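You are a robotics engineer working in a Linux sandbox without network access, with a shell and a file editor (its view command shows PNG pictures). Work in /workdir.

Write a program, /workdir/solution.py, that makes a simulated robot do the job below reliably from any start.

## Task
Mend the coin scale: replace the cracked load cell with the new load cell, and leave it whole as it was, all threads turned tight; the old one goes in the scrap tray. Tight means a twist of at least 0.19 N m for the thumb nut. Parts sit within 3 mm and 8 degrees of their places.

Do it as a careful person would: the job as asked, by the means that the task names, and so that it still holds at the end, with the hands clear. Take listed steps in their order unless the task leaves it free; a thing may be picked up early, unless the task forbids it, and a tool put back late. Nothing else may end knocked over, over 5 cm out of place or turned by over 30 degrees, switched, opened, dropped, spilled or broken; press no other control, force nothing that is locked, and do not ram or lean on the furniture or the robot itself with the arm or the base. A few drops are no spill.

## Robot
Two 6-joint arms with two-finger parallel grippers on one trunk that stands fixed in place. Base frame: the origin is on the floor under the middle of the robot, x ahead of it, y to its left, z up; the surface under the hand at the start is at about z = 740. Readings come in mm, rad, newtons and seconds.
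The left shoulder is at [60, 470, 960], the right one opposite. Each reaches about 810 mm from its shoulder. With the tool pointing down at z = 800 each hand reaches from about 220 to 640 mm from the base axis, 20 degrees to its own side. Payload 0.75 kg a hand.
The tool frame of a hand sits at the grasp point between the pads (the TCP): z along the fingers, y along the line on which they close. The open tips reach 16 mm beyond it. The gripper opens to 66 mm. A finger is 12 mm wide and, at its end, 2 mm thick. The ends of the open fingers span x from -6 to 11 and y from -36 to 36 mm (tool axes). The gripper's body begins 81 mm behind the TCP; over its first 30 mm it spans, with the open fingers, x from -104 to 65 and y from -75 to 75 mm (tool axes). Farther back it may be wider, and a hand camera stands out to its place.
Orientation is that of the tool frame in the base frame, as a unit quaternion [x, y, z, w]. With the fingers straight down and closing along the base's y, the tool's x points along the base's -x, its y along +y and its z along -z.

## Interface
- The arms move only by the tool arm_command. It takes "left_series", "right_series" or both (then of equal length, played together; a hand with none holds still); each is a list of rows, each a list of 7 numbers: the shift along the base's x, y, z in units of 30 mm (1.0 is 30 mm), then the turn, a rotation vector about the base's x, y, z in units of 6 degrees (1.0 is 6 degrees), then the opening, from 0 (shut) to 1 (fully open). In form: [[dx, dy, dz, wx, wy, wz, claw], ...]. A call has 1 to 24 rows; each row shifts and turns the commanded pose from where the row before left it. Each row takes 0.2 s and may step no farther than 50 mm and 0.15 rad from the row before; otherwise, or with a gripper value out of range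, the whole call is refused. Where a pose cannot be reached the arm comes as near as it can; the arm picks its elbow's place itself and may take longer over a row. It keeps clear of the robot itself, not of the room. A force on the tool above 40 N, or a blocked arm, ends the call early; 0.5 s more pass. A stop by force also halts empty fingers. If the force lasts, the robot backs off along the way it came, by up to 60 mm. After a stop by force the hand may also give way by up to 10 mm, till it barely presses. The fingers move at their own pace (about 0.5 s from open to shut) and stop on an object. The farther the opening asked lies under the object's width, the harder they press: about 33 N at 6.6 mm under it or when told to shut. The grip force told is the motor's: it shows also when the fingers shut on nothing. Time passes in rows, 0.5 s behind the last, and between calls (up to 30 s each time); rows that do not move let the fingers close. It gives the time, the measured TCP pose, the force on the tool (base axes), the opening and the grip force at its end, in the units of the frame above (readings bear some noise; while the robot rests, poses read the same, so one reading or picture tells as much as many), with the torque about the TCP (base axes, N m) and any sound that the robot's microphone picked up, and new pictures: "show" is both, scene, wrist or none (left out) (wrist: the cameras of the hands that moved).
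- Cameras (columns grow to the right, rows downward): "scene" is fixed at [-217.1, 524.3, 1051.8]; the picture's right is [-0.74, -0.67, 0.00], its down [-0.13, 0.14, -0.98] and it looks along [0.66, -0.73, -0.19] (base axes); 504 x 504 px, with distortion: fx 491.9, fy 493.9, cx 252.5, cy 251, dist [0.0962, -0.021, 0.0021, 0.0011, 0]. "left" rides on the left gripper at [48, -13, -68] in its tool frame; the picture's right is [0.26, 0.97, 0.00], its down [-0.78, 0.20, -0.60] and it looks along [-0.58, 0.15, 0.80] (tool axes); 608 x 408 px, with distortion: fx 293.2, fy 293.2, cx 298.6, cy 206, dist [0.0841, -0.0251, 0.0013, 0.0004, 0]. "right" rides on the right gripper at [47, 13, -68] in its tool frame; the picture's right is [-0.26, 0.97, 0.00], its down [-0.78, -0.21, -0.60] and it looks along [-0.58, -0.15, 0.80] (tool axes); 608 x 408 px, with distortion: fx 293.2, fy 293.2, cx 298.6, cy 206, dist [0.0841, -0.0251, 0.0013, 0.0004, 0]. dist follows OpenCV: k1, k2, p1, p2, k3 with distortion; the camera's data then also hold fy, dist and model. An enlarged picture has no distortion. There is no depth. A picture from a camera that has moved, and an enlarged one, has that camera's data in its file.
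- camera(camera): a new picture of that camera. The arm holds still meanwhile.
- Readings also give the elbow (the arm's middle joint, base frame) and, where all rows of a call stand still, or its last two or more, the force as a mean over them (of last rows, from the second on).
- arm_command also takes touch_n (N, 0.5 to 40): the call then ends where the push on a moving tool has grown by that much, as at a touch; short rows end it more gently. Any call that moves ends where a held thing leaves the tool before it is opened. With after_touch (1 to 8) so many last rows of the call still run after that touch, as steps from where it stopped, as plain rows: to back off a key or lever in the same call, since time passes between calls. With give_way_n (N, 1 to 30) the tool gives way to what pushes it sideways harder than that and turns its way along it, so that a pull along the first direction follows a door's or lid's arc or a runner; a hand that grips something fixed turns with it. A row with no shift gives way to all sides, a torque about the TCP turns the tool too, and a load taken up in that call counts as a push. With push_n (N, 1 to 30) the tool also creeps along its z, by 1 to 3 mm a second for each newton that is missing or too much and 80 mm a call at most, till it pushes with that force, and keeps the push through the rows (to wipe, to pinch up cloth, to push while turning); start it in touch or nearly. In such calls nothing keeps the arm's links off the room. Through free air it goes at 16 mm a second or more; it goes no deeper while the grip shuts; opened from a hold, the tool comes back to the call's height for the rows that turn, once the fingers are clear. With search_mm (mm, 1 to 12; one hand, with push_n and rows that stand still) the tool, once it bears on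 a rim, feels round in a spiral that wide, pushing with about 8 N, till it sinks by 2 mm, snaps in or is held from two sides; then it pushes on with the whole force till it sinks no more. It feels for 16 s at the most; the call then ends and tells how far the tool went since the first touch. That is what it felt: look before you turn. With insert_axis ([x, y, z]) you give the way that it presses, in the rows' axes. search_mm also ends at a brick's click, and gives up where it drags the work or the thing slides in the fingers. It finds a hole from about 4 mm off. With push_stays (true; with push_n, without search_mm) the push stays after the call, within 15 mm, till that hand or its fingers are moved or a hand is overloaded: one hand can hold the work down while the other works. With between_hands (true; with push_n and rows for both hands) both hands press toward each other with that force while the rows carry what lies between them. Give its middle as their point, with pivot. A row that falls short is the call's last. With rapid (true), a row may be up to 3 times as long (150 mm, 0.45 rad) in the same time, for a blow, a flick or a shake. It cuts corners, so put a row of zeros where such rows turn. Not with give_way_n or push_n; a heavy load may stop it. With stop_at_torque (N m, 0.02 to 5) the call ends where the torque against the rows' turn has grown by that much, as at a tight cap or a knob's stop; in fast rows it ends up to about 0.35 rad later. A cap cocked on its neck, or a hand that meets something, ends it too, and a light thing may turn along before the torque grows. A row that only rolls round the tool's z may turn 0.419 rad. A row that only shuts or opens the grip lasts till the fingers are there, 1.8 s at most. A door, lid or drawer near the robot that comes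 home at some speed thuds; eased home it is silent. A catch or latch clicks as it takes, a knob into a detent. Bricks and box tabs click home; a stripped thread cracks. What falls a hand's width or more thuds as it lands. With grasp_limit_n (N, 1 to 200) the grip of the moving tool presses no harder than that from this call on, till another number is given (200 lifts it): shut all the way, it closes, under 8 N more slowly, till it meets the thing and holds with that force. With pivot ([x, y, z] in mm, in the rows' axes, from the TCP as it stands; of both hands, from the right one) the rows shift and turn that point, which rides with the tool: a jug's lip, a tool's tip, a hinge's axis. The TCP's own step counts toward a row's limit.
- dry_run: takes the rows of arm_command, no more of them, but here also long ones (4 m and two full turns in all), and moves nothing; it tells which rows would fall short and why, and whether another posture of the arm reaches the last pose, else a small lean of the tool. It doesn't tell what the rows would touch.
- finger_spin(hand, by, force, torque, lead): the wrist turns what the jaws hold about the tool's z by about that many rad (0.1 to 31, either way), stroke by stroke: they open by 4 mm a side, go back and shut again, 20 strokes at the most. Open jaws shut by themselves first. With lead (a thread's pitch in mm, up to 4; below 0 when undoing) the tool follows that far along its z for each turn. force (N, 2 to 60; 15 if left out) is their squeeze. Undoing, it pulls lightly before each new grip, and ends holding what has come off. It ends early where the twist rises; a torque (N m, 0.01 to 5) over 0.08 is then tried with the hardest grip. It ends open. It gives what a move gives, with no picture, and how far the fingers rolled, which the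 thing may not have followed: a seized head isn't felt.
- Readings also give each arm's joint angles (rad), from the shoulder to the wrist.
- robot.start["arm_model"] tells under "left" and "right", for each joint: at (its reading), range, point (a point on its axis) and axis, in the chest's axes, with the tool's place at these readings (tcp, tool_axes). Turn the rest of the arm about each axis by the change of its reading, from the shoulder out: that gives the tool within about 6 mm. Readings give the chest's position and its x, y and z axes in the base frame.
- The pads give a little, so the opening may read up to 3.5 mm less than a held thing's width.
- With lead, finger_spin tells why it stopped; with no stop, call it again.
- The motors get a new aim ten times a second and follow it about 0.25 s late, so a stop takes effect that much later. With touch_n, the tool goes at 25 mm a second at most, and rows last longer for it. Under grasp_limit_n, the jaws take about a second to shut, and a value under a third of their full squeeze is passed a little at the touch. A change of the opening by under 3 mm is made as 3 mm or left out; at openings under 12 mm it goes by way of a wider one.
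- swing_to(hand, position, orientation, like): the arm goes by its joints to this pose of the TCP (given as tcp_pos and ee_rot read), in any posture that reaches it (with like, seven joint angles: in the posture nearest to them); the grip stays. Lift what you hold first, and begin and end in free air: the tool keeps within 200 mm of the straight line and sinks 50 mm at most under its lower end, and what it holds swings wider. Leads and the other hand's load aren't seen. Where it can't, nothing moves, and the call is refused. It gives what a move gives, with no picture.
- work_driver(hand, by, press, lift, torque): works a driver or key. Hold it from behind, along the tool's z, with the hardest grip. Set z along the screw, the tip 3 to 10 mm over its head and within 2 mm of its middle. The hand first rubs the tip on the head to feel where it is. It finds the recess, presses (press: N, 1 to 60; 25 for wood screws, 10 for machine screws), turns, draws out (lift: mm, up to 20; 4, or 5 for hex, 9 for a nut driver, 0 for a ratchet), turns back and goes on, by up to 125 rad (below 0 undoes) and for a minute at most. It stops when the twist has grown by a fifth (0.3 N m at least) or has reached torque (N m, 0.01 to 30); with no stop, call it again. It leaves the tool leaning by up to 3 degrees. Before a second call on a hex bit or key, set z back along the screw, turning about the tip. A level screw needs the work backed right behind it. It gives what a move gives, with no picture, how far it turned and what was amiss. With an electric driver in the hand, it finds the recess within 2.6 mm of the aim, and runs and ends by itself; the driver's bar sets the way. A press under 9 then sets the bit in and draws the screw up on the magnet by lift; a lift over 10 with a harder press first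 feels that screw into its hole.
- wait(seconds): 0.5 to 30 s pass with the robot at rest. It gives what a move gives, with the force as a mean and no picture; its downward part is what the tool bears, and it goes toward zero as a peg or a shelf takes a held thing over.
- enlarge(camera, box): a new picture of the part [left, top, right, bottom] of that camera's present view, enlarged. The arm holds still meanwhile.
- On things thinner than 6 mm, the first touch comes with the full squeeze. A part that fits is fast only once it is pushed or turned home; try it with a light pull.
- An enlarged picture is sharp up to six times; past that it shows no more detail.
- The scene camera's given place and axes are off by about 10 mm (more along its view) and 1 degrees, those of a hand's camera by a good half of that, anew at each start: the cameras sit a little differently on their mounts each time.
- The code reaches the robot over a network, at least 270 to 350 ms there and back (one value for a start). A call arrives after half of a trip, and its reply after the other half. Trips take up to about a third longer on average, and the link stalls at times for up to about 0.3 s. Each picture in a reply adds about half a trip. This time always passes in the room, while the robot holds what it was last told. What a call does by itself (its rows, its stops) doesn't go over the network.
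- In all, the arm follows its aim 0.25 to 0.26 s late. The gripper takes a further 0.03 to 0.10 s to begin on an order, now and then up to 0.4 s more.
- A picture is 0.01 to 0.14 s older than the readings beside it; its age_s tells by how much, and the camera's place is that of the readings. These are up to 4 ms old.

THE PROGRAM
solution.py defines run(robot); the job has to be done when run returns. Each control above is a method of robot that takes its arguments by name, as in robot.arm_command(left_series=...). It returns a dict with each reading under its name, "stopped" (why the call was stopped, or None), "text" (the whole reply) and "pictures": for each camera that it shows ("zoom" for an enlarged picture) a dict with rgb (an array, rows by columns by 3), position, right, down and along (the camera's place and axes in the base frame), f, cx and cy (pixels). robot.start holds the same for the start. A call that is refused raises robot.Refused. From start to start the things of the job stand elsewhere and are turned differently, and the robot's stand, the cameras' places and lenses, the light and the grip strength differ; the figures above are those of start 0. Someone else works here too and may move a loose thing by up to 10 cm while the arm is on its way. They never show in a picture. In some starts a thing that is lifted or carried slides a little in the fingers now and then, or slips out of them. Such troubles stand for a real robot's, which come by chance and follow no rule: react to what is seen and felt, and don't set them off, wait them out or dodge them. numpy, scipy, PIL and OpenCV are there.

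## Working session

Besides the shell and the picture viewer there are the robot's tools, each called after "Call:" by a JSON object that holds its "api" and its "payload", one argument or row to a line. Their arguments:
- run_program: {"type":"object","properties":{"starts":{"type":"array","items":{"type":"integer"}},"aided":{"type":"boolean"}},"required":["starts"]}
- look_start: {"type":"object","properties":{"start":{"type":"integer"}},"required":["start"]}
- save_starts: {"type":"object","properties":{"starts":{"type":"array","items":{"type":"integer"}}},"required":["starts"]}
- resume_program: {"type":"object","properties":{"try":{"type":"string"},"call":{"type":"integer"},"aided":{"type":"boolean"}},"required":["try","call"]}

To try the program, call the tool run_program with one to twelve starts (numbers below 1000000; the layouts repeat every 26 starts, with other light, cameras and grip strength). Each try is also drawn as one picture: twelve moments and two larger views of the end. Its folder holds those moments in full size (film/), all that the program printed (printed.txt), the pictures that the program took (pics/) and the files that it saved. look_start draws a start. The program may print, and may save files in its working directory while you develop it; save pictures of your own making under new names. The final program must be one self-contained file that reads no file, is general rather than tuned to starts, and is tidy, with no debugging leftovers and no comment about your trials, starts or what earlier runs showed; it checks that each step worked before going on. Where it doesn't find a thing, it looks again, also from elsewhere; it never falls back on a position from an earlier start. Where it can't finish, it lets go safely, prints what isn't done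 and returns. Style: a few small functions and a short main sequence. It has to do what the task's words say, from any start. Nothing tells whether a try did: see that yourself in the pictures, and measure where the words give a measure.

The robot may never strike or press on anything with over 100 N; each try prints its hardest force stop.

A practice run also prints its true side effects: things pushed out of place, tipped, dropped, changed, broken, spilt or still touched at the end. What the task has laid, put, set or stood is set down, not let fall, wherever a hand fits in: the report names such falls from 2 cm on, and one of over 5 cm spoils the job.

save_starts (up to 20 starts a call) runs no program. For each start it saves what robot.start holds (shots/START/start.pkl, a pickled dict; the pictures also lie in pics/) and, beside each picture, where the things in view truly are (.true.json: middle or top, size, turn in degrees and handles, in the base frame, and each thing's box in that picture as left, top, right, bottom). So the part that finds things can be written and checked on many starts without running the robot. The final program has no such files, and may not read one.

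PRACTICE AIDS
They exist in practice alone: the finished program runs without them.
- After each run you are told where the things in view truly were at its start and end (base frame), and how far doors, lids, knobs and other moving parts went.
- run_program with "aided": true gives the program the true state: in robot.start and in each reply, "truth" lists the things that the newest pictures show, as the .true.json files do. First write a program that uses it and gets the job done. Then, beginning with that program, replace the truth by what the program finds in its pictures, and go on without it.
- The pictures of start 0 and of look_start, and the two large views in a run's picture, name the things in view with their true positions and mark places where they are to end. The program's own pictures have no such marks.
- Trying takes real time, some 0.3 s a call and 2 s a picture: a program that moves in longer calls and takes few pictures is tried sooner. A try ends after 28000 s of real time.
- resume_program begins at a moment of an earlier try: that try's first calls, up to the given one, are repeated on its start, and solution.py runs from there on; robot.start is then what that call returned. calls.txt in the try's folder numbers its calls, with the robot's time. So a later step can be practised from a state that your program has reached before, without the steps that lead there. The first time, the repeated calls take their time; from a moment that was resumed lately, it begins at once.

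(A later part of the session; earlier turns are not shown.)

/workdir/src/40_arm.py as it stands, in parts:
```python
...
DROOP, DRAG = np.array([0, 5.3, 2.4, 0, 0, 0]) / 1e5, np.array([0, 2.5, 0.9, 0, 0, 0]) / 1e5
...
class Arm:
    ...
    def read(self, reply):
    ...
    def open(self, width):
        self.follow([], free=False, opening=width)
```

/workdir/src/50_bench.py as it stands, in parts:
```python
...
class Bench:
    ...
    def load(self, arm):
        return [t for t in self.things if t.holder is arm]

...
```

```bash
cd /workdir; grep -v "scale " runs/020_start47/log.txt | tail -32 | cut -c1-230; python3 tools/show.py 020_start47 158-166
```

```text
[152 336s] HEIGHT 6.46 True yaw 159.38216992963999
[153 337s] move left 1 to [28.3  71.91 85.68] err [-0.26  1.28 -1.94  0.39  0.13 -0.02] off [ -0. -19.  -6.   4.   2.   2.] F [-7.2  7.   0.3] M [-0.08 -0.02 -0.07] w 38.3  
[154 338s] move left 1 to [28.28 71.92 85.67] err [ 0.63  0.05 -1.4   0.14 -0.06  0.  ] off [ -0. -47.  -0.   8.   1.  -4.] F [ 2.8 -1.8 -1.7] M [ 0.02 -0.08  0.02] w 38.3  
[155 341s] move left 6 to [28.49 71.64 82.96] err [-0.7   1.69  2.08  0.22  0.48 -0.73] off [  2. -16.  -1.   2. -11.  18.] F [-7.   6.9  6.3] M [-0.04 -0.05 -0.09] w 24.8 {'opening': 0} 
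[155 341s] SWING 136 step 24 down 1.5 -> yaw 295.5 off [-0.21  1.34 -0.63  0.82  1.12  0.  ]
[156 341s]   spot thumb nut  True share 0.69 n 99 moved [ 0.53 -0.12 -0.19  1.3   0.56 -0.  ] at [28.47 72.02 65.08  1.3   0.56 -0.  ]
[156 341s] HEIGHT 6.28 True yaw 295.4521802994767
[157 344s] move left 4 to [ 28.03  73.09 100.02] err [ 0.25 -0.36 -2.06  0.25  0.38  0.34] off [ -0. -59.   8.   1. -10.  -7.] F [-0.5  0.1 -2.7] M [-0.02 -0.07  0.03] w 24.8  
[158 344s]   spot thumb nut held True share 0.66 n 98 moved [-0.96  0.    0.44 -0.04  1.8   0.13] at [ 28.38  71.7   77.98  -1.05   2.17 -64.72]
[159 347s] arm_command {} -> left joints allow a turn about the tool's z of: [2.793, -3.142] | stopped in row 7 (left hand): the held thing left the tool; the commanded pose is now the measured one
[159 347s] move left 9 to [ 50.44 153.26  62.08] err [ 1.07 -0.04 37.08  0.09  0.11 -0.61] off [  1. -46.   2.   2.   3.   4.] F [-2.   1.3  0. ] M [-0.02 -0.04  0.  ] w 0.0  stopped in row 7 (left hand): the held thing left the t
[159 347s] TROUBLE the thumb nut is not in the fingers ['park', 'set_down', 'hover', 'travel', 'go', 'check_grip', 'lose']
[160 349s] move left 3 to [ 51.5  153.24 129.13] err [ -1.13   0.4  -10.7    0.45   0.81  -0.15] off [ -1. -49. -12.   2.   5.   1.] F [-0.1 -0.1 -3.2] M [ 0.03 -0.05  0.06] w 10.0 {'opening': 10.0} 
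[161 352s] move left 7 to [ -7.09 152.11 149.93] err [ 0.02 -0.35 -1.74 -0.05  0.12 -0.54] off [  5. -43.   2.   3.   4.   8.] F [ 4.5 -2.5 -1.8] M [ 0.   -0.07 -0.05] w 65.9  
[163 356s] move left 12 to [ 82.55 100.24 149.54] err [-0.43 -0.29  1.69 -0.08 -0.19 -0.09] off [ -4. -16. -16.   2.   6.   4.] F [-6.7  4.5 -0.1] M [ 0.06  0.06 -0.04] w 65.9  
[165 362s] move left 23 to [ 53.24 212.01 149.67] err [-0.9  -0.09 -0.99 -0.18  0.18  0.14] off [ -5. -41.  -4.  -2.   7.  -6.] F [ 5.2 -1.6 -1.1] M [-0.07 -0.03  0.08] w 65.9  
[166 362s]   hunt 1 [np.float64(0.72), np.float64(0.72), np.float64(0.72), np.float64(0.68), np.float64(0.68), np.float64(0.68), np.float64(0.56), np.float64(0.55), np.float64(0.54), np.float64(0.54), np.float64(0.54)]
[166 362s]   hunt 0 []
[166 362s]   hunt 1 [np.float64(0.75), np.float64(0.74), np.float64(0.74), np.float64(0.74), np.float64(0.73), np.float64(0.73), np.float64(0.56), np.float64(0.56), np.float64(0.55), np.float64(0.55), np.float64(0.54)]
[166 362s]   discover thumb nut True [145.52 184.09   2.91 179.69  -0.   -99.88] up [-0.    0.01 -1.  ] truth []
[166 362s]   hunt 1 [np.float64(0.72), np.float64(0.72), np.float64(0.72), np.float64(0.68), np.float64(0.68), np.float64(0.68), np.float64(0.56), np.float64(0.55), np.float64(0.54), np.float64(0.54), np.float64(0.54)]
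[166 362s]   hunt 0 []
[166 362s]   hunt 1 [np.float64(0.75), np.float64(0.74), np.float64(0.74), np.float64(0.74), np.float64(0.73), np.float64(0.73), np.float64(0.56), np.float64(0.56), np.float64(0.55), np.float64(0.55), np.float64(0.54)]
[166 362s]   discover thumb nut True [145.52 184.09   2.91 179.69  -0.   -99.88] up [-0.    0.01 -1.  ] truth []
[166 362s] TROUBLE neither hand can move the thumb nut ['attempt', 'attempt', 'unscrew', 'put_aside', 'bring', 'route']
[166 362s] TROUBLE neither hand can move the thumb nut ['attempt', 'attempt', 'unscrew', 'put_aside', 'bring', 'route']
[166 362s] TROUBLE neither hand can move the thumb nut ['attempt', 'attempt', 'unscrew', 'put_aside', 'bring', 'route']
[166 362s] TROUBLE neither hand can move the thumb nut ['attempt', 'attempt', 'unscrew', 'put_aside', 'bring', 'route']
[166 362s] TROUBLE neither hand can move the thumb nut ['attempt', 'attempt', 'unscrew', 'put_aside', 'bring', 'route']
[166 362s] TROUBLE neither hand can move the thumb nut ['attempt', 'attempt', 'unscrew', 'put_aside', 'bring', 'route']
[166 362s] TROUBLE neither hand can move the thumb nut ['attempt', 'attempt', 'unscrew', 'put_aside', 'bring', 'route']
[166 362s] TROUBLE a step keeps failing ['_run_module_as_main', '_run_code', '<module>', 'run', 'run', 'attempt', 'attempt']Traceback (most recent call last):
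  File "/workdir/tools/show.py", line 3, in <module>
    d=sorted(glob.glob(f'/workdir/runs/{sys.argv[1]}*'))[0];L=pickle.load(open(d+'/log.pkl','rb'))
                                                                          ~~~~^^^^^^^^^^^^^^^^^^^
FileNotFoundError: [Errno 2] No such file or directory: '/workdir/runs/020_start47/log.pkl'
```

View /workdir/tmp/a.png

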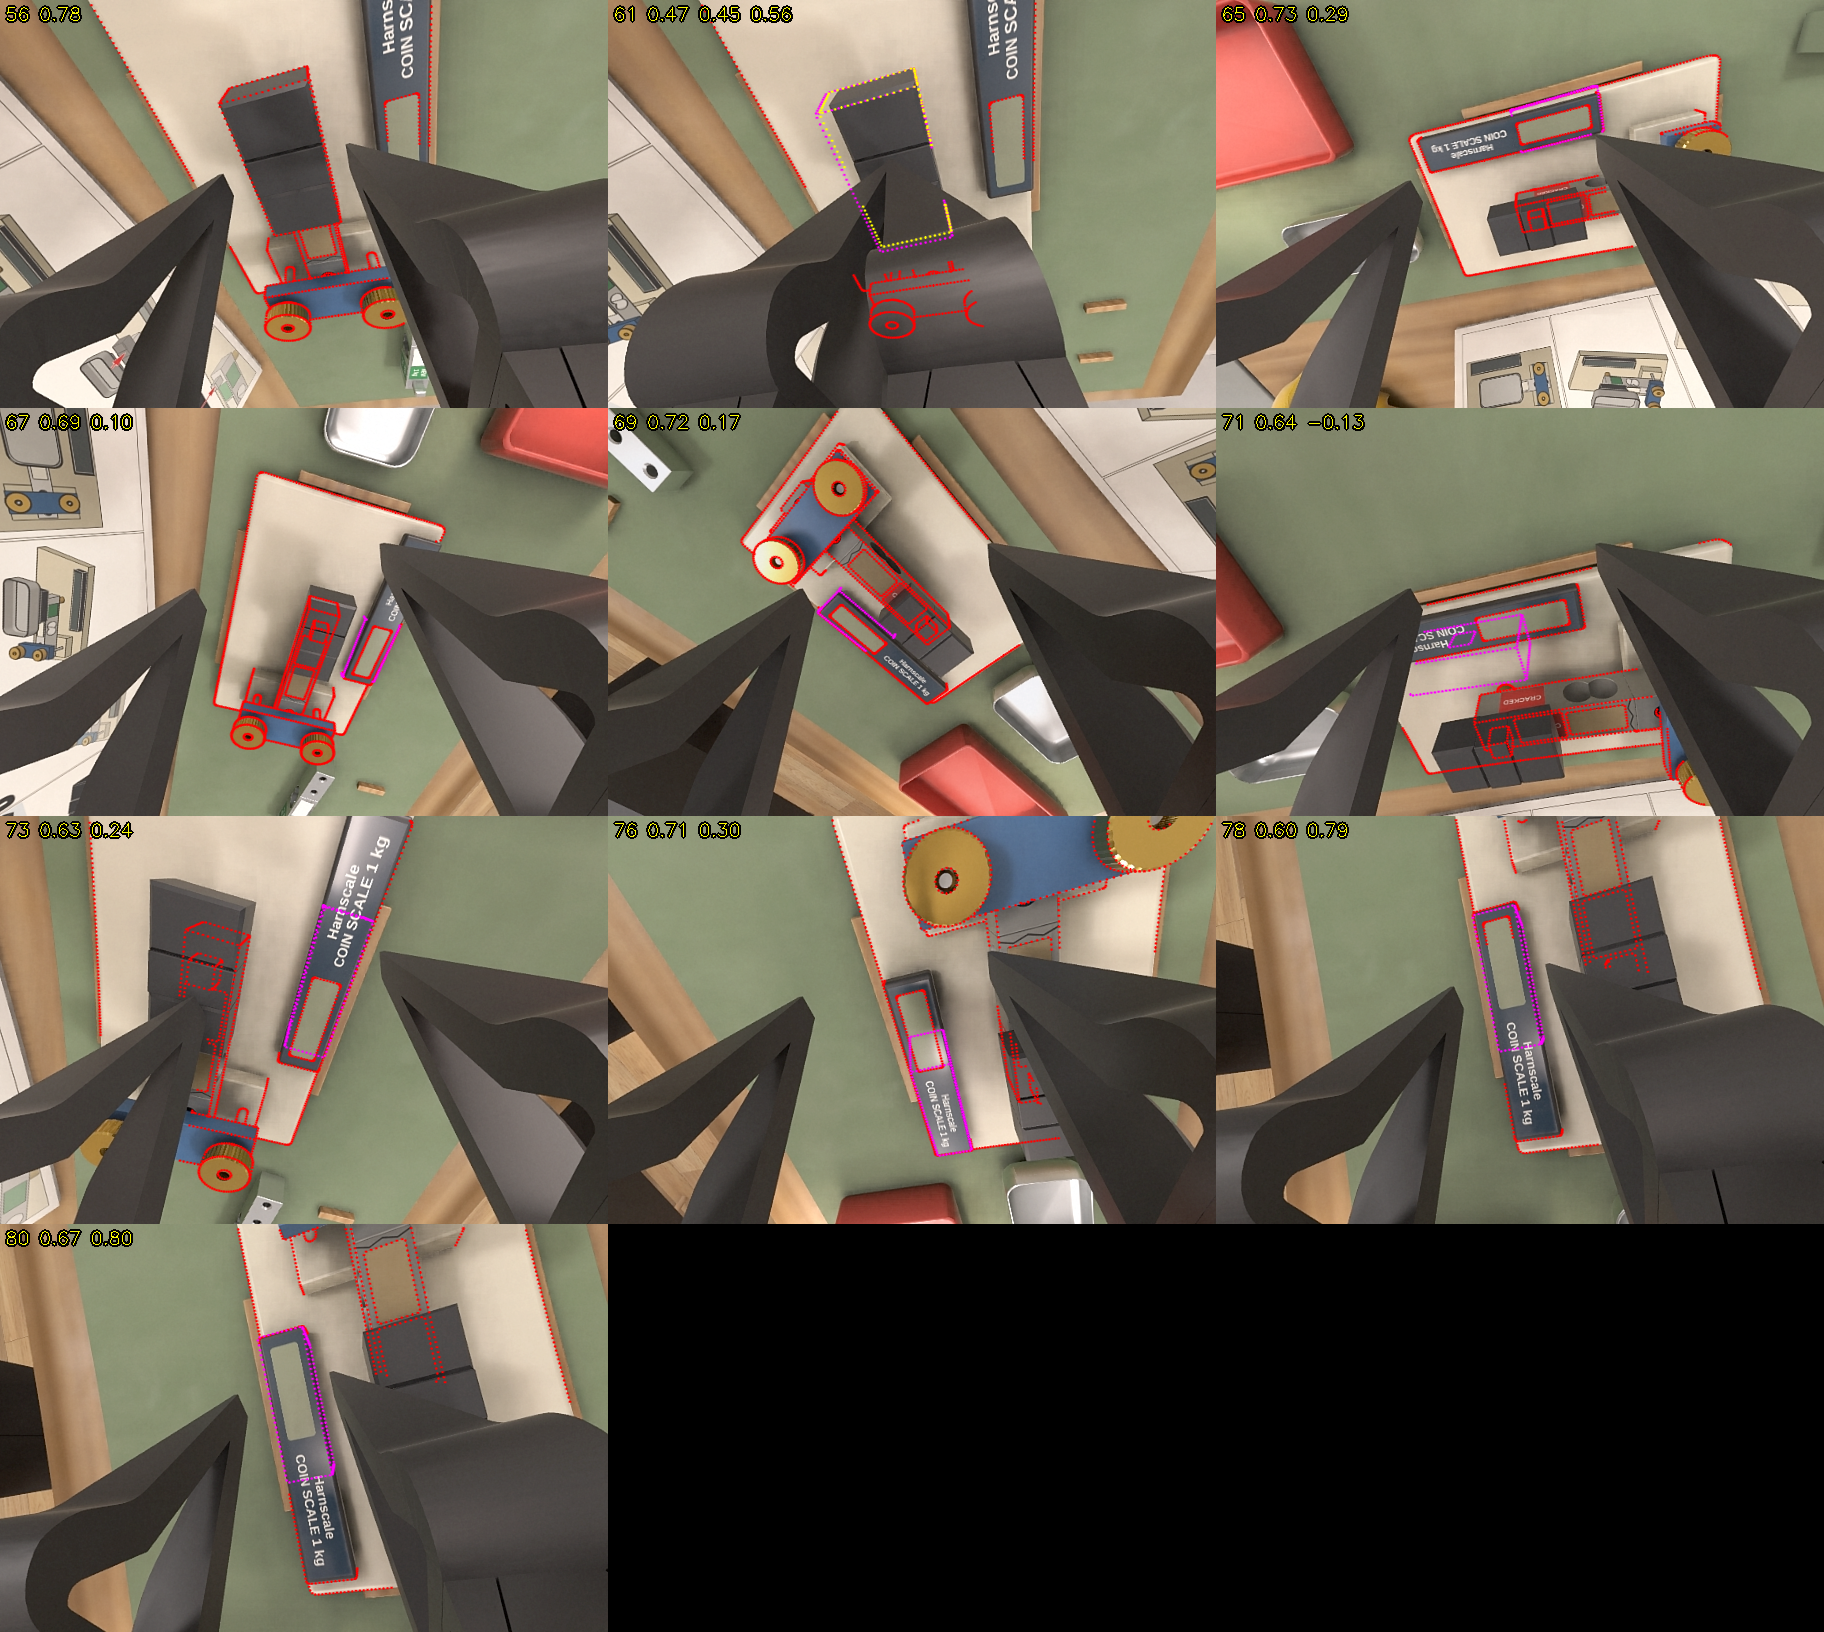

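```bash
cd /workdir; python3 - <<'E'
import glob,cv2,numpy as np,os
fs=sorted(glob.glob('runs/020_start47/pics/*.png'),key=lambda f:int(os.path.basename(f).split('_')[0]))[-4:]
print(fs)
ims=[cv2.imread(f) for f in fs]
cv2.imwrite('tmp/a.png',np.vstack([np.hstack(ims[:2]),np.hstack(ims[2:])]))
E
```

```text
['runs/020_start47/pics/192_left.png', 'runs/020_start47/pics/196_left.png', 'runs/020_start47/pics/199_left.png', 'runs/020_start47/pics/201_left.png']
```

View /workdir/tmp/a.png

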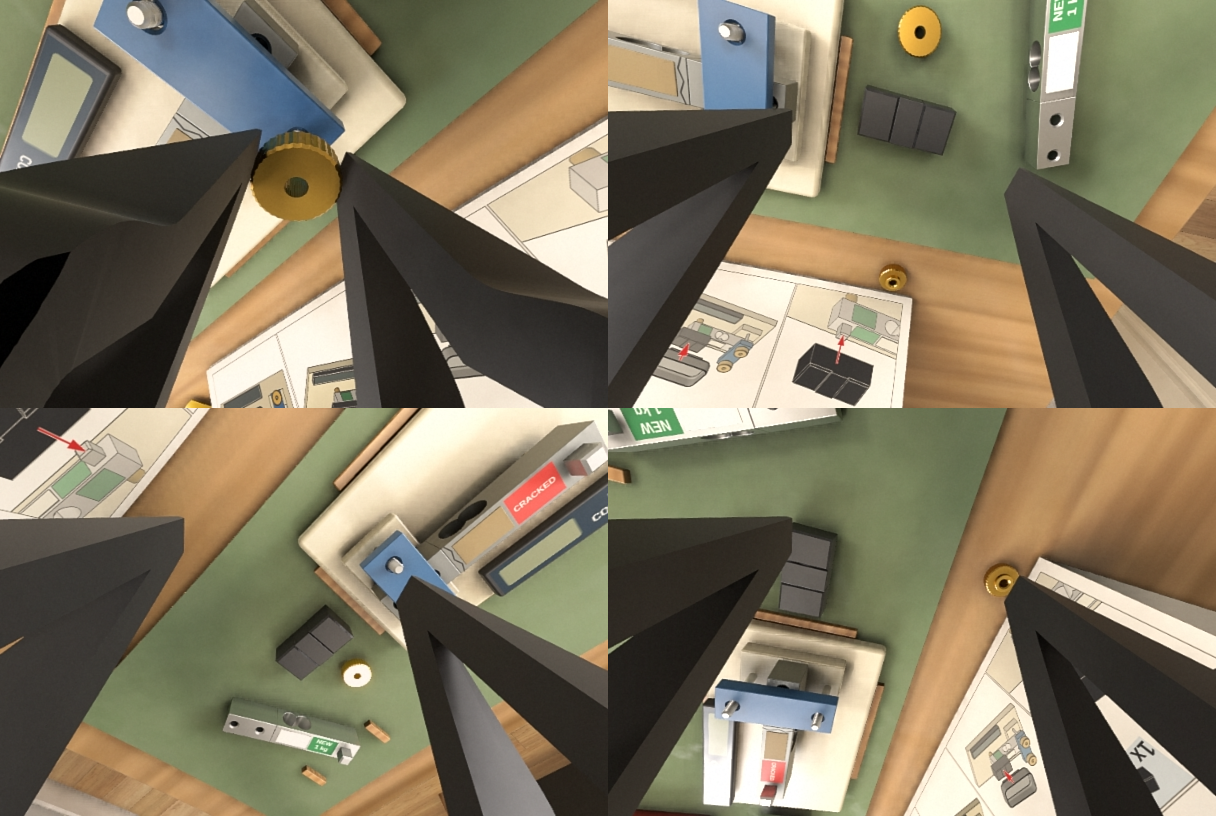

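```bash
cd /workdir; grep -v "scale " runs/020_start48/log.txt | awk -F'[[ ]' '$2>=496 && $2<=507' | cut -c1-200; echo; grep "TIGHT\|TROUBLE" runs/020_start4[0289]/log.txt | cut -c1-120 | grep -v "carrier\|nowhere"
```

```text
[496 933s]   spot scoop carrier held True share 0.78 n 125 moved [ 0.03 -0.09 -0.04  0.02 -0.11  1.13] at [ -0.4  -24.68  65.56   0.38  -0.16   0.59]
[497 933s]   spot scoop carrier held True share 0.78 n 125 moved [ 0.02 -0.12 -0.04 -0.05 -0.03  1.14] at [ -0.33 -24.71  65.69   0.37  -0.09   0.59]
[497 933s] OVER scoop carrier depth 11 [ 0.06  0.19 16.13  0.37  0.2   0.69]
[498 937s] move left 4 to [ -0.48 -25.17  78.02] err [ 0.78 -0.99  3.37 -0.36 -0.5   0.65] off [ -6.  12. -21.   6.  12. -53.] F [ 0.7 -1.2  7.3] M [ 0.13  0.14 -0.07] w 29.5  
[499 937s]   spot scoop carrier held True share 0.78 n 125 moved [-0.02 -0.13  0.01 -0.06  0.08  1.14] at [  0.53 -25.88  59.     0.19  -0.32   1.27]
[499 937s] OVER scoop carrier depth 11 [ 0.93 -0.99  9.45  0.18 -0.03  1.36]
[500 942s] move left 16 to [ -0.53 -25.19  78.01] err [ 0.59 -0.81 -5.23  0.16 -0.07  0.89] off [ -6.  -9.  -9.   6.  11. -58.] F [ 3.9 -4.1  2.9] M [-0.04  0.12 -0.02] w 29.5  
[501 942s]   spot scoop carrier held True share 0.77 n 125 moved [-0.02 -0.11  0.06 -0.06  0.02  1.07] at [ -0.01 -25.49  50.15   0.66  -0.03   1.55]
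[501 942s] OVER scoop carrier depth 11 [ 0.38 -0.6   0.59  0.65  0.26  1.65]
[502 944s] move left 2 to [ -0.12 -26.04  69.17] err [0.01 0.02 3.58 0.14 0.14 0.68] off [ -5.   4.   1.   4. -10. -51.] F [-9.3  7.5  7.2] M [-0.12  0.04 -0.06] w 29.5  
[503 944s]   spot scoop carrier held True share 0.78 n 125 moved [-0.01 -0.09 -0.01 -0.08  0.02  1.07] at [ -0.06 -25.34  50.22   0.81   0.12   2.27]
[503 944s] OVER scoop carrier depth 11 [ 0.33 -0.45  0.66  0.79  0.42  2.37]
[504 947s] move left 3 to [ -0.08 -25.88 100.23] err [ 1.19 -0.53 -3.22  0.17 -0.06  0.91] off [ -5. -36. -10.   6.   5. -58.] F [-0.2 -1.1 -2.9] M [-0.04 -0.03 -0.05] w 42.5 {'opening': np.float64(42
[505 947s]   spot scoop carrier  True share 0.79 n 125 moved [ 0.45  0.01  0.63 -3.72  0.17  2.47] at [  0.04 -25.48  50.21  -3.71  -0.04   2.39]
[505 947s] TROUBLE the scoop carrier does not sit right ['run', 'attempt', 'attempt', 'refit', 'bring', 'seat_on', 'lose']
[506 950s] move left 3 to [  1.17 -26.37 127.31] err [ 1.73 -1.2  -0.56  0.   -0.21  0.78] off [ -5. -38.   0.   6.  -0. -56.] F [-0.4  0.9 -2.8] M [-0.11  0.   -0.02] w 52.5 {'opening': 52.5} 
[507 954s] move left 11 to [-60.02 -25.15 149.5 ] err [ 1.64 -0.57 -1.05 -0.33  1.22  1.04] off [  9. -43.  22. -16. -13. -54.] F [ 5.7 -6.2  0.4] M [ 0.   -0.03  0.06] w 66.0  

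runs/020_start40/log.txt:[370 743s] TROUBLE the thumb nut is not in the fingers ['attempt', 'attempt', 'screw_on', 'run_
runs/020_start40/log.txt:[578 1210s] TIGHT -28.0 0.15 turned 290 height -1.39
runs/020_start40/log.txt:[587 1230s] TIGHT 28.0 0.3 turned 101 height -0.34
runs/020_start40/log.txt:[597 1245s] TIGHT -28.0 0.3 turned 13 height -0.04
runs/020_start40/log.txt:[1398 2212s] TROUBLE a step keeps failing ['_run_module_as_main', '_run_code', '<module>', 'run
runs/020_start42/log.txt:[404 720s] TROUBLE the thumb nut did not go onto its seat ['run', 'run', 'attempt', 'attempt', 
runs/020_start42/log.txt:[580 1076s] TIGHT -28.0 0.15 turned 1 height 0.39
runs/020_start42/log.txt:[590 1090s] TIGHT 28.0 0.3 turned 31 height 0.33
runs/020_start42/log.txt:[600 1104s] TIGHT -28.0 0.3 turned 11 height -1.07
runs/020_start42/log.txt:[619 1219s] TROUBLE a step keeps failing ['_run_module_as_main', '_run_code', '<module>', 'run'
runs/020_start48/log.txt:[379 766s] TIGHT -28.0 0.15 turned 3 height 0.32
runs/020_start48/log.txt:[390 782s] TIGHT 28.0 0.3 turned 23 height -0.06
runs/020_start48/log.txt:[400 797s] TIGHT -28.0 0.3 turned 20 height 0.32
runs/020_start48/log.txt:[409 810s] TIGHT 28.0 0.3 turned 25 height -0.57
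runs/020_start48/log.txt:[419 825s] TIGHT -28.0 0.3 turned 20 height 0.37
runs/020_start48/log.txt:[428 839s] TIGHT 28.0 0.3 turned 29 height -0.56
runs/020_start48/log.txt:[438 853s] TIGHT -28.0 0.3 turned 20 height 0.25
runs/020_start48/log.txt:[438 853s] TROUBLE the thumb nuts do not sit tight on the plate ['_run_code', '<module>', 'run'
runs/020_start48/log.txt:[449 868s] TIGHT -28.0 0.15 turned 3 height 0.16
runs/020_start48/log.txt:[458 880s] TIGHT 28.0 0.3 turned 3 height -0.47
runs/020_start48/log.txt:[467 893s] TIGHT -28.0 0.3 turned 20 height 0.45
runs/020_start48/log.txt:[478 907s] TIGHT 28.0 0.3 turned 3 height -1.36
runs/020_start48/log.txt:[542 1134s] TROUBLE a step keeps failing ['_run_module_as_main', '_run_code', '<module>', 'run'
runs/020_start49/log.txt:[469 948s] TIGHT -28.0 0.15 turned 95 height 0.64
runs/020_start49/log.txt:[480 965s] TIGHT 28.0 0.3 turned 22 height 0.04
runs/020_start49/log.txt:[492 980s] TIGHT -28.0 0.3 turned 10 height 0.94
```

```bash
cd /workdir; grep -v "scale " runs/020_start51/log.txt | awk -F'[[ ]' '$2>=238 && $2<=249' | cut -c1-200; echo; grep -v "scale " runs/020_start42/log.txt | awk -F'[[ ]' '$2>=310 && $2<=404' | grep "OVER\|SPINNER" | cut -c1-200
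```

```text
[238 539s] move left 16 to [ 0.52 38.08 75.54] err [ 0.58  0.85 -1.08  0.14  0.16 -0.11] off [  2. -17.   7.   9.  -9. -10.] F [ 1.4 -0.3  0.4] M [ 0.07  0.08 -0.02] w 21.3  
[239 539s]   spot new load cell held True share 0.75 n 285 moved [-0.03 -0.17 -0.2  -0.19  0.18  0.13] at [ 1.03 27.28 50.86  0.56  0.02  0.49]
[240 541s] move left 3 to [ 0.17 38.04 65.52] err [-0.09 -0.38 -0.58  0.4  -0.01 -0.01] off [ -5. -21.  14.  16. -13. -18.] F [-0.1 -0.3  1.1] M [0.11 0.02 0.01] w 21.3  
[241 541s]   spot new load cell held True share 0.74 n 286 moved [-0.18 -0.04  0.62 -0.52 -0.65  0.43] at [ 0.13 26.5  40.71 -0.1  -0.37 -0.12]
[242 541s]   spot new load cell held True share 0.75 n 287 moved [-0.   -0.05 -0.04 -0.44  0.02  0.39] at [ 0.02 26.61 40.48 -0.05 -0.26 -0.08]
[242 541s] OVER new load cell depth 10 [ 0.02 -0.39 12.48 -0.05 -0.26 -0.08]
[243 545s] move left 4 to [ 0.09 37.84 57.3 ] err [-0.5  -0.77  0.65 -0.24  0.09 -0.04] off [ -5. -16.  -2.  11.  -8. -15.] F [-5.3  5.2 -0.1] M [ 0.02 -0.01  0.02] w 21.3  
[244 545s]   spot new load cell held True share 0.72 n 287 moved [ 0.05  0.    0.08 -0.04 -0.15  0.31] at [-0.32 25.57 34.28 -0.42  0.27 -0.19]
[244 545s] OVER new load cell depth 10 [-0.32 -1.43  6.28 -0.42  0.27 -0.19]
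[245 547s] move left 4 to [-0.17 37.05 49.04] err [ 0.2   0.56  2.52 -0.24  0.45  0.15] off [ -1. -13.   8.   6. -16. -14.] F [-3.1  4.1  4.4] M [ 0.19 -0.03  0.02] w 21.3  
[246 547s]   spot new load cell held True share 0.71 n 287 moved [ 0.03  0.    0.04 -0.27  0.16  0.38] at [-0.21 26.12 27.42 -0.53  0.43 -0.11]
[246 547s] OVER new load cell depth 10 [-0.21 -0.88 -0.58 -0.53  0.43 -0.11]
[247 550s] move left 3 to [ 0.4  37.69 82.55] err [ 0.11 -0.72 -0.64  0.01  0.13  0.27] off [ -7. -49.  -1.   8.  -9. -11.] F [ 0.5 -0.2 -1.2] M [ 0.03 -0.05 -0.02] w 34.3 {'opening': np.int64(34)} 
[248 550s]   spot new load cell  True share 0.72 n 270 moved [ 0.09 -1.63 -1.39 -0.58  0.13 -0.39] at [ 0.07 25.25 26.61 -0.58  0.13 -0.39]
[248 550s] TROUBLE the new load cell does not sit right ['run', 'attempt', 'attempt', 'refit', 'bring', 'seat_on', 'lose']
[249 553s] move left 3 to [  0.7  36.8 112.1] err [ 0.62 -0.33  0.28  0.09  0.18 -0.01] off [ -4. -53.  10.   8. -18.  -7.] F [ 1.5 -1.7 -3.1] M [-0.09  0.01 -0.02] w 44.3 {'opening': 44.3} 
[249 553s]   discover new load cell False [ 0.07 25.25 26.61 -0.58  0.13 -0.39] up [-0.   -0.01  1.  ] truth []

[313 595s] OVER clamp plate depth 18 [-0.37  0.44 22.2  -0.12  0.1  -0.15]
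[315 599s] OVER clamp plate depth 18 [-1.27  0.64 11.13  0.38  0.29 -0.15]
[317 601s] OVER clamp plate depth 18 [-0.31 -0.47  0.97 -0.27  0.32 -0.45]
[319 604s] SPINNER left lean 8 span 130 middle 315
[348 639s] OVER thumb nut depth 3 [ 1.36 -0.06  7.57  0.7  -2.53 -0.24]
[350 641s] OVER thumb nut depth 3 [ 1.55 -0.56  5.63  0.29 -1.88  0.04]
[352 646s] OVER thumb nut depth 3 [ 3.52 -4.26  6.   -0.42 -1.33 -0.34]
[354 651s] OVER thumb nut depth 3 [-0.01 -3.03  3.89  1.42 -4.94 -0.13]
[359 655s] OVER thumb nut depth 3 [-0.81 -0.2   8.73 -1.77  4.37 -0.25]
[361 658s] OVER thumb nut depth 3 [-2.18 -1.45  2.78 -1.94  5.55 -0.47]
[363 664s] OVER thumb nut depth 3 [-2.11 -1.43  2.77 -1.51  5.52 -0.18]
[365 668s] OVER thumb nut depth 3 [-2.15 -1.39  2.83 -1.78  5.57 -0.1 ]
[374 677s] OVER thumb nut depth 3 [ 0.34 -0.16  9.04  0.31 -0.88  0.09]
[376 680s] OVER thumb nut depth 3 [ 1.59 -1.69  6.3   0.14 -1.39 -0.16]
[378 685s] OVER thumb nut depth 3 [ 2.28 -4.88  6.31  0.22 -1.41 -0.14]
[380 690s] OVER thumb nut depth 3 [-2.04 -1.49  2.58 -0.2   3.94  0.24]
[396 706s] OVER thumb nut depth 3 [-0.37  0.12  8.55  0.28 -0.19 -0.04]
[398 708s] OVER thumb nut depth 3 [ 1.35 -1.36  6.25  0.   -0.16  0.07]
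[400 713s] OVER thumb nut depth 3 [ 4.49 -4.34  5.92 -0.61 -0.59  0.07]
[402 718s] OVER thumb nut depth 3 [ 4.36 -4.74  6.01 -0.54 -0.4   0.04]
```

```bash
cd /workdir; grep -v "scale " runs/020_start48/log.txt | awk -F'[[ ]' '$2>=374 && $2<=480' | grep -A0 "open\|torque\|TIGHT\|SWING" | sed 's/left joints allow[^|]*|//; s/right joints allow[^|]*|//' | cut -c1-330 | head -60
```

```text
[376 763s] open left 0 -> 24.8 33.3 F [ 0.4  0.9 -0.1] M [ 0.24 -0.05  0.04] at [-28.7   71.76  80.43]
[377 764s] arm_command {'stop_at_torque': 0.15} ->  stopped in row 3 (left hand): the torque grew by the amount asked; the commanded pose is now the measured one
[377 764s] move left 23 to [-27.84  72.14  79.95] err [ -1.43  -0.27   0.79   1.73   0.43 107.34] off [ -3. -19. -11.  -6.  -4.   2.] F [-0.5  1.6 -0.5] M [-0.06 -0.03 -0.36] w 25.0 {'stop_at_torque': 0.15} stopped in row 3 (left hand): the torque grew by the amount asked; the commanded pose is now the measured one
[377 764s] SWING -110 step 5 down 0.5 -> yaw 372.4 off [-1.28 -0.14  1.09  0.25  0.74 -0.  ]
[378 766s] move left 3 to [-29.28  71.68  98.5 ] err [-2.45  0.83 -3.22  0.43  0.76  0.9 ] off [ -3. -32. -21.  -7.   4. -11.] F [-0.4 -0.7 -2.2] M [-0.01 -0.05 -0.05] w 37.8 {'opening': np.float64(38.0)} 
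--
[379 766s] TIGHT -28.0 0.15 turned 3 height 0.32
--
[387 777s] open left 0 -> 24.2 33.6 F [ 0.4 -0.3  0.9] M [-0.06 -0.01 -0.01] at [28.15 71.9  78.81]
[388 780s] arm_command {'stop_at_torque': 0.3} ->  stopped in row 6 (left hand): the torque grew by the amount asked; the commanded pose is now the measured one
[388 780s] move left 23 to [28.1  72.14 78.33] err [-0.84 -0.25  0.41  0.48  0.53 87.  ] off [ -1. -14. -15. -10.   3.  -7.] F [ 1.2 -0.6 -0.7] M [ 0.12  0.02 -0.25] w 24.2 {'stop_at_torque': 0.3} stopped in row 6 (left hand): the torque grew by the amount asked; the commanded pose is now the measured one
[388 780s] SWING -110 step 5 down 0.5 -> yaw 357.0 off [-0.74 -0.1   0.01 -0.11  0.14 -0.  ]
[389 782s] move left 3 to [27.26 71.94 97.54] err [-0.99  0.18 -0.79  0.03  0.05  0.99] off [ -3. -32. -23.  -5.   7. -20.] F [ 0.   0.1 -4.2] M [-0.08 -0.08 -0.01] w 38.2 {'opening': np.float64(38.0)} 
--
[390 782s] TIGHT 28.0 0.3 turned 23 height -0.06
--
[397 792s] open left 0 -> 24.8 33.2 F [ 2.5 -1.2 -0.1] M [ 0.02  0.1  -0.02] at [-27.7   72.18  79.92]
[398 794s] arm_command {'stop_at_torque': 0.3} ->  stopped in row 6 (left hand): the torque grew by the amount asked; the commanded pose is now the measured one
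[398 794s] move left 23 to [-27.93  72.08  79.49] err [-0.61 -0.15  0.38  0.13  0.48 90.1 ] off [ -1. -12. -14.  -9.   2. -13.] F [ 0.5 -1.2  1.9] M [ 0.03  0.08 -0.18] w 24.3 {'stop_at_torque': 0.3} stopped in row 6 (left hand): the torque grew by the amount asked; the commanded pose is now the measured one
[398 794s] SWING -110 step 5 down 0.5 -> yaw 355.1 off [-0.54 -0.06  0.29 -0.07 -0.12 -0.  ]
[399 797s] move left 3 to [-28.52  71.95  98.41] err [-0.85  0.39 -0.95 -0.07  0.14  1.34] off [ -1. -28. -22.  -8.   7. -28.] F [-0.9  0.3 -3.3] M [-0.02 -0.09 -0.05] w 38.2 {'opening': np.float64(38.0)} 
--
[400 797s] TIGHT -28.0 0.3 turned 20 height 0.32
--
[406 805s] open left 0 -> 24.7 33.2 F [-1.5  1.5 -0.4] M [-0.14 -0.08 -0.13] at [27.86 71.65 78.82]
[407 808s] arm_command {'stop_at_torque': 0.3} ->  stopped in row 7 (left hand): the torque grew by the amount asked; the commanded pose is now the measured one
[407 808s] move left 23 to [28.08 72.18 78.34] err [-0.88 -0.17  0.73  0.72  0.86 84.68] off [ -1. -11. -15. -13.   2. -16.] F [-0.4  1.2 -0.2] M [ 0.04 -0.02 -0.26] w 24.2 {'stop_at_torque': 0.3} stopped in row 7 (left hand): the torque grew by the amount asked; the commanded pose is now the measured one
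[407 808s] SWING -110 step 5 down 0.5 -> yaw 354.7 off [-0.8   0.01  0.15 -0.37  0.35  0.  ]
[408 810s] move left 3 to [27.21 72.14 97.74] err [-1.33 -0.44  0.32 -0.16  0.41  0.91] off [ -2. -31. -21. -12.   4. -25.] F [-0.7  0.3 -3.7] M [-0.03 -0.03 -0.01] w 38.2 {'opening': np.float64(38.0)} 
--
[409 810s] TIGHT 28.0 0.3 turned 25 height -0.57
--
[416 820s] open left 0 -> 24.8 32.6 F [-1.1  0.7  0.2] M [-0.19 -0.18  0.02] at [-28.16  72.15  79.46]
[417 823s] arm_command {'stop_at_torque': 0.3} ->  stopped in row 5 (left hand): the torque grew by the amount asked; the commanded pose is now the measured one
[417 823s] move left 23 to [-27.87  72.11  78.96] err [-0.66  0.02  0.51  0.7   0.89 90.01] off [ -0. -10. -13. -11.   0. -20.] F [ 2.2 -1.7  0.2] M [ 0.06  0.02 -0.21] w 24.2 {'stop_at_torque': 0.3} stopped in row 5 (left hand): the torque grew by the amount asked; the commanded pose is now the measured one
[417 823s] SWING -110 step 5 down 0.5 -> yaw 355.0 off [-0.54  0.14 -0.25 -0.27  0.28 -0.  ]
[418 825s] move left 3 to [-28.52  72.22  98.53] err [-1.75 -0.51 -0.67 -0.02  0.49  1.02] off [ -3. -27. -20. -12.   5. -32.] F [ 0.6 -0.9 -2.8] M [-0.04 -0.06 -0.07] w 38.2 {'opening': np.float64(38.0)} 
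--
[419 825s] TIGHT -28.0 0.3 turned 20 height 0.37
--
[425 834s] open left 0 -> 24.6 33.1 F [-4.1  1.6  0.3] M [-0.13 -0.17  0.06] at [28.76 72.22 79.62]
[426 837s] arm_command {'stop_at_torque': 0.3} ->  stopped in row 8 (left hand): the torque grew by the amount asked; the commanded pose is now the measured one
[426 837s] move left 23 to [28.03 72.29 79.03] err [-0.22 -0.17  0.47  0.53  0.72 80.59] off [ -1.  -8. -15. -10.   5. -28.] F [ 2.5 -0.9  1.1] M [ 0.06  0.05 -0.25] w 24.3 {'stop_at_torque': 0.3} stopped in row 8 (left hand): the torque grew by the amount asked; the commanded pose is now the measured one
[426 837s] SWING -110 step 5 down 0.5 -> yaw 350.6 off [-0.19  0.11  0.87 -0.4   0.18 -0.  ]
[427 839s] move left 3 to [27.83 72.25 97.43] err [-0.5  -0.09  0.65  0.04  0.15  1.36] off [ -3. -29. -20.  -8.   5. -44.] F [ 0.8 -0.4 -2.1] M [ 0.01 -0.06  0.  ] w 38.2 {'opening': np.float64(38.0)} 
--
[428 839s] TIGHT 28.0 0.3 turned 29 height -0.56
--
[435 848s] open left 0 -> 24.8 33.7 F [ 1.7 -1.4  1.2] M [-0.07  0.04  0.04] at [-27.9   72.08  78.45]
[436 851s] arm_command {'stop_at_torque': 0.3} ->  stopped in row 6 (left hand): the torque grew by the amount asked; the commanded pose is now the measured one
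[436 851s] move left 23 to [-27.89  72.18  77.96] err [-0.23 -0.11  0.36  0.33  0.29 90.32] off [ -2.  -7. -13.  -8.   4. -32.] F [ 1.1 -0.2  1.5] M [ 0.06  0.06 -0.23] w 24.3 {'stop_at_torque': 0.3} stopped in row 6 (left hand): the torque grew by the amount asked; the commanded pose is now the measured one
[436 851s] SWING -110 step 5 down 0.5 -> yaw 355.3 off [-0.12  0.07 -1.34  0.02 -0.12 -0.  ]
[437 853s] move left 3 to [-28.11  72.06  98.48] err [-0.54  0.76 -1.05  0.32  0.25  0.46] off [ -2. -25. -19.  -5.   5. -38.] F [ 0.7  0.2 -3.4] M [-0.01 -0.05 -0.04] w 38.2 {'opening': np.float64(38.0)} 
--
[438 853s] TIGHT -28.0 0.3 turned 20 height 0.25
--
[439 856s] move left 3 to [-28.76  72.62 127.7 ] err [ 0.58  0.17 -0.53 -0.27 -0.43  0.54] off [ -2. -22. -25.  -6.  14. -38.] F [-0.6 -0.7 -3.2] M [-0.08 -0.02 -0.02] w 48.2 {'opening': 48.2} 
--
[446 865s] open left 0 -> 24.8 33.0 F [-1.4  1.1  0.2] M [-0.05 -0.02 -0.01] at [-28.23  72.03  80.61]
[447 866s] arm_command {'stop_at_torque': 0.15} ->  stopped in row 3 (left hand): the torque grew by the amount asked; the commanded pose is now the measured one
```

```bash
cd /workdir; cat > tmp/a6.py <<'E'
exec(open('/workdir/tools/dev.py').read())
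np.set_printoptions(formatter={'float':lambda v:'%5.1f'%v})
for d in sorted(glob.glob('/workdir/runs/020_*')+glob.glob('/workdir/runs/019_*')):
    if not os.path.exists(d+'/log.pkl'): continue
    L=pickle.load(open(d+'/log.pkl','rb'))
    for h in ('left','right'):
        M=[e for e in L if e['kind']=='move' and e['hand']==h];k=0
        for p,e,n in zip(M,M[1:],M[2:]):
            if e['stop'] and not n['stop'] and n['free'] and 'force' not in e['stop'] and k<4:
                k+=1;lev=e['J'][2]
                miss=n['J']@(n['q']-n['goal']);off=e['J']@(e['aim']-e['q'])
                print(d[-10:],h[0],e['call'],e['stop'][-75:-50],'believed',off,'real',off+miss-n['J']@(p['sag']+0*n['sag'])*0,'droop',e['J']@(DROOP*lev),'sag',(e['J']@p['sag'])[:3])
E
python3 tmp/a6.py
```

```text
19_start13 l 321 torque grew by the amount believed [  2.6  -1.2   9.4  -0.4  -1.0  -0.6] real [  3.1   1.2  10.5   0.3  -1.1  -0.1] droop [  4.7  -3.5  16.8  -1.2  -1.6  -0.0] sag [ -0.6   1.5  -0.2]
19_start13 l 335 torque grew by the amount believed [  2.6   0.3  11.2  -0.2  -0.8  -0.7] real [  3.9   0.5  11.4  -0.2  -0.9   0.1] droop [  4.6  -3.5  16.9  -1.2  -1.6  -0.0] sag [ -1.0   2.0  -2.0]
19_start13 l 344 torque grew by the amount believed [  2.2  -0.4  13.3  -0.2  -0.8  -1.1] real [  4.1  -1.6  13.4  -0.5  -1.3   0.0] droop [  4.6  -3.5  16.9  -1.2  -1.6   0.0] sag [ -1.2   1.9  -2.2]
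19_start13 l 353 torque grew by the amount believed [  1.9  -0.4  11.4  -0.2  -0.8  -1.0] real [  2.8  -0.4  11.3  -0.2  -1.0  -0.1] droop [  4.6  -3.4  16.9  -1.2  -1.6  -0.0] sag [ -1.4   1.9  -2.2]
19_start22 l 339 torque grew by the amount believed [  2.3  -1.1   9.2  -1.1  -1.6   0.0] real [  3.3  -1.6  11.2  -1.0  -1.8   0.5] droop [  4.7  -3.2  16.7  -1.1  -1.6  -0.0] sag [ -0.1   1.2  -0.7]
19_start22 l 343 torque grew by the amount believed [  2.6  -0.5   8.5  -0.9  -1.1   0.2] real [  3.6  -2.4  14.1  -1.1  -1.5   0.8] droop [  4.6  -3.2  16.7  -1.1  -1.6  -0.0] sag [ -0.1   1.2  -0.7]
019_start3 l 320 torque grew by the amount believed [  2.4  -0.9  12.0  -0.7  -1.1  -0.1] real [  2.8  -2.2  19.9  -0.8  -0.9   0.6] droop [  4.4  -4.1  19.2  -1.4  -1.6  -0.0] sag [ -0.4   2.2  -0.0]
019_start3 l 334 torque grew by the amount believed [  3.0  -2.2  16.1  -1.5  -1.6  -0.4] real [  3.5  -2.6  16.6  -1.6  -1.8   0.6] droop [  4.4  -4.0  19.2  -1.4  -1.6   0.0] sag [ -1.0   2.5  -2.3]
019_start3 l 339 torque grew by the amount believed [  1.3  -0.5   9.0  -0.8  -0.8  -0.6] real [  3.8  -1.2  13.5  -1.2  -1.1   0.5] droop [  4.5  -4.1  19.2  -1.4  -1.6  -0.0] sag [ -1.1   2.5  -2.2]
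20_start40 l 576 torque grew by the amount believed [  4.5  -2.6  15.7  -2.0  -1.7  -0.0] real [  6.8  -2.7  15.6  -1.4  -1.8   1.0] droop [  3.7  -4.2  18.6  -1.6  -1.4   0.0] sag [  2.1   0.2   0.8]
20_start40 l 585 torque grew by the amount believed [  8.6  -1.4  14.7  -1.3  -1.3   0.7] real [  8.0  -0.5  17.8  -1.1  -2.2   1.0] droop [  4.6  -4.1  21.2  -1.5  -1.7   0.0] sag [  1.8   0.7   0.0]
20_start40 l 595 torque grew by the amount believed [  6.6  -3.2  16.4  -1.3  -1.6  -0.3] real [  5.7  -1.9  14.9  -1.2  -1.6   0.5] droop [  3.8  -4.3  18.5  -1.6  -1.4  -0.0] sag [  2.2   1.3  -0.6]
20_start41 l 166 left hand): the arm was b believed [ 49.1  -0.1 -143.9  11.8   4.0  -0.9] real [-539.5 -349.4 2417.1 110.7 -113.3 308.7] droop [ -0.5   0.7  15.0  -1.5  -1.1  -0.0] sag [  7.7  13.6   9.5]
20_start41 l 239 blocked (hand on the othe believed [ 90.7  22.7  75.1   8.4 -16.1  -0.6] real [ 33.1  -3.1  20.3  -3.5  -3.4   4.7] droop [  3.3  -4.3  17.0  -1.6  -1.2  -0.0] sag [ 15.9   4.0  12.9]
20_start42 l 568 torque grew by the amount believed [  1.2  -3.5   9.1  -0.7  -1.0  -0.0] real [  1.0  -4.2  12.8  -0.9  -1.0   1.5] droop [  3.9  -4.1  18.4  -1.5  -1.4   0.0] sag [ -1.8  -0.5  -1.9]
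20_start42 l 578 torque grew by the amount believed [  2.3  -4.7  16.3  -1.4  -1.6  -0.2] real [  1.4  -3.5  11.5  -1.2  -1.4   0.6] droop [  3.9  -4.1  18.4  -1.5  -1.4   0.0] sag [ -1.8  -0.4  -3.0]
20_start42 l 588 torque grew by the amount believed [  7.9  -1.9  24.1  -1.4  -2.3  -0.2] real [  4.4  -1.9  13.0  -1.0  -1.5   0.6] droop [  4.3  -4.4  21.0  -1.6  -1.6  -0.0] sag [ -2.2  -0.0  -2.9]
20_start42 l 598 torque grew by the amount believed [  1.7  -3.2  14.8  -1.1  -1.4  -0.5] real [  1.3  -3.2  11.7  -0.7  -0.9   0.0] droop [  3.9  -4.1  18.4  -1.5  -1.4   0.0] sag [ -1.2   0.8  -2.1]
20_start43 r 62 ): the held thing left th believed [  5.9   6.0  25.3   2.3  -1.9  -0.1] real [  2.7   2.3  13.0   1.4  -0.9  -0.2] droop [  3.7   3.7  18.0   1.5  -1.5  -0.0] sag [  0.3   0.2  -0.9]
20_start48 l 377 torque grew by the amount believed [  7.4  -2.2  12.1  -1.0  -1.8   0.2] real [  4.9  -1.5   9.0  -0.5  -0.9   1.0] droop [  4.2  -3.3  14.0  -1.1  -1.4   0.0] sag [  1.7   1.0  -1.4]
20_start48 l 388 torque grew by the amount believed [  6.1  -1.3  11.3  -0.4  -1.6  -0.6] real [  5.1  -1.1  10.6  -0.3  -1.4   0.4] droop [  4.7  -3.2  16.6  -1.1  -1.6  -0.0] sag [  1.3   1.4  -2.1]
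20_start48 l 398 torque grew by the amount believed [  5.6  -2.0   9.2  -0.5  -1.4  -0.9] real [  4.7  -1.7   8.3  -0.5  -1.2   0.4] droop [  4.3  -3.4  14.1  -1.1  -1.4  -0.0] sag [  1.4   1.1  -2.3]
20_start48 l 407 torque grew by the amount believed [  6.1  -0.9   9.7  -0.3  -1.6  -1.1] real [  4.8  -1.5  10.2  -0.4  -1.1  -0.3] droop [  4.7  -3.2  16.6  -1.1  -1.6   0.0] sag [  1.1   1.6  -3.2]
20_start49 l 467 torque grew by the amount believed [  3.3  -5.6  14.5  -1.3  -1.0  -0.1] real [  3.8  -5.8  14.4  -1.5  -1.2   0.4] droop [  3.8  -4.3  18.5  -1.6  -1.4   0.0] sag [  0.9  -2.4   0.0]
20_start49 l 478 torque grew by the amount believed [  7.4  -5.0  27.0  -1.7  -1.9  -0.3] real [  5.6  -2.9  16.6  -0.9  -1.0   0.8] droop [  4.2  -4.4  21.1  -1.6  -1.5   0.0] sag [  0.6  -1.5  -0.7]
20_start49 l 490 torque grew by the amount believed [  5.5  -5.8  17.5  -1.4  -1.3  -0.5] real [  4.0  -4.6  16.8  -1.3  -1.1   0.2] droop [  3.9  -4.4  18.4  -1.6  -1.4   0.0] sag [  1.3  -1.3   0.4]
```

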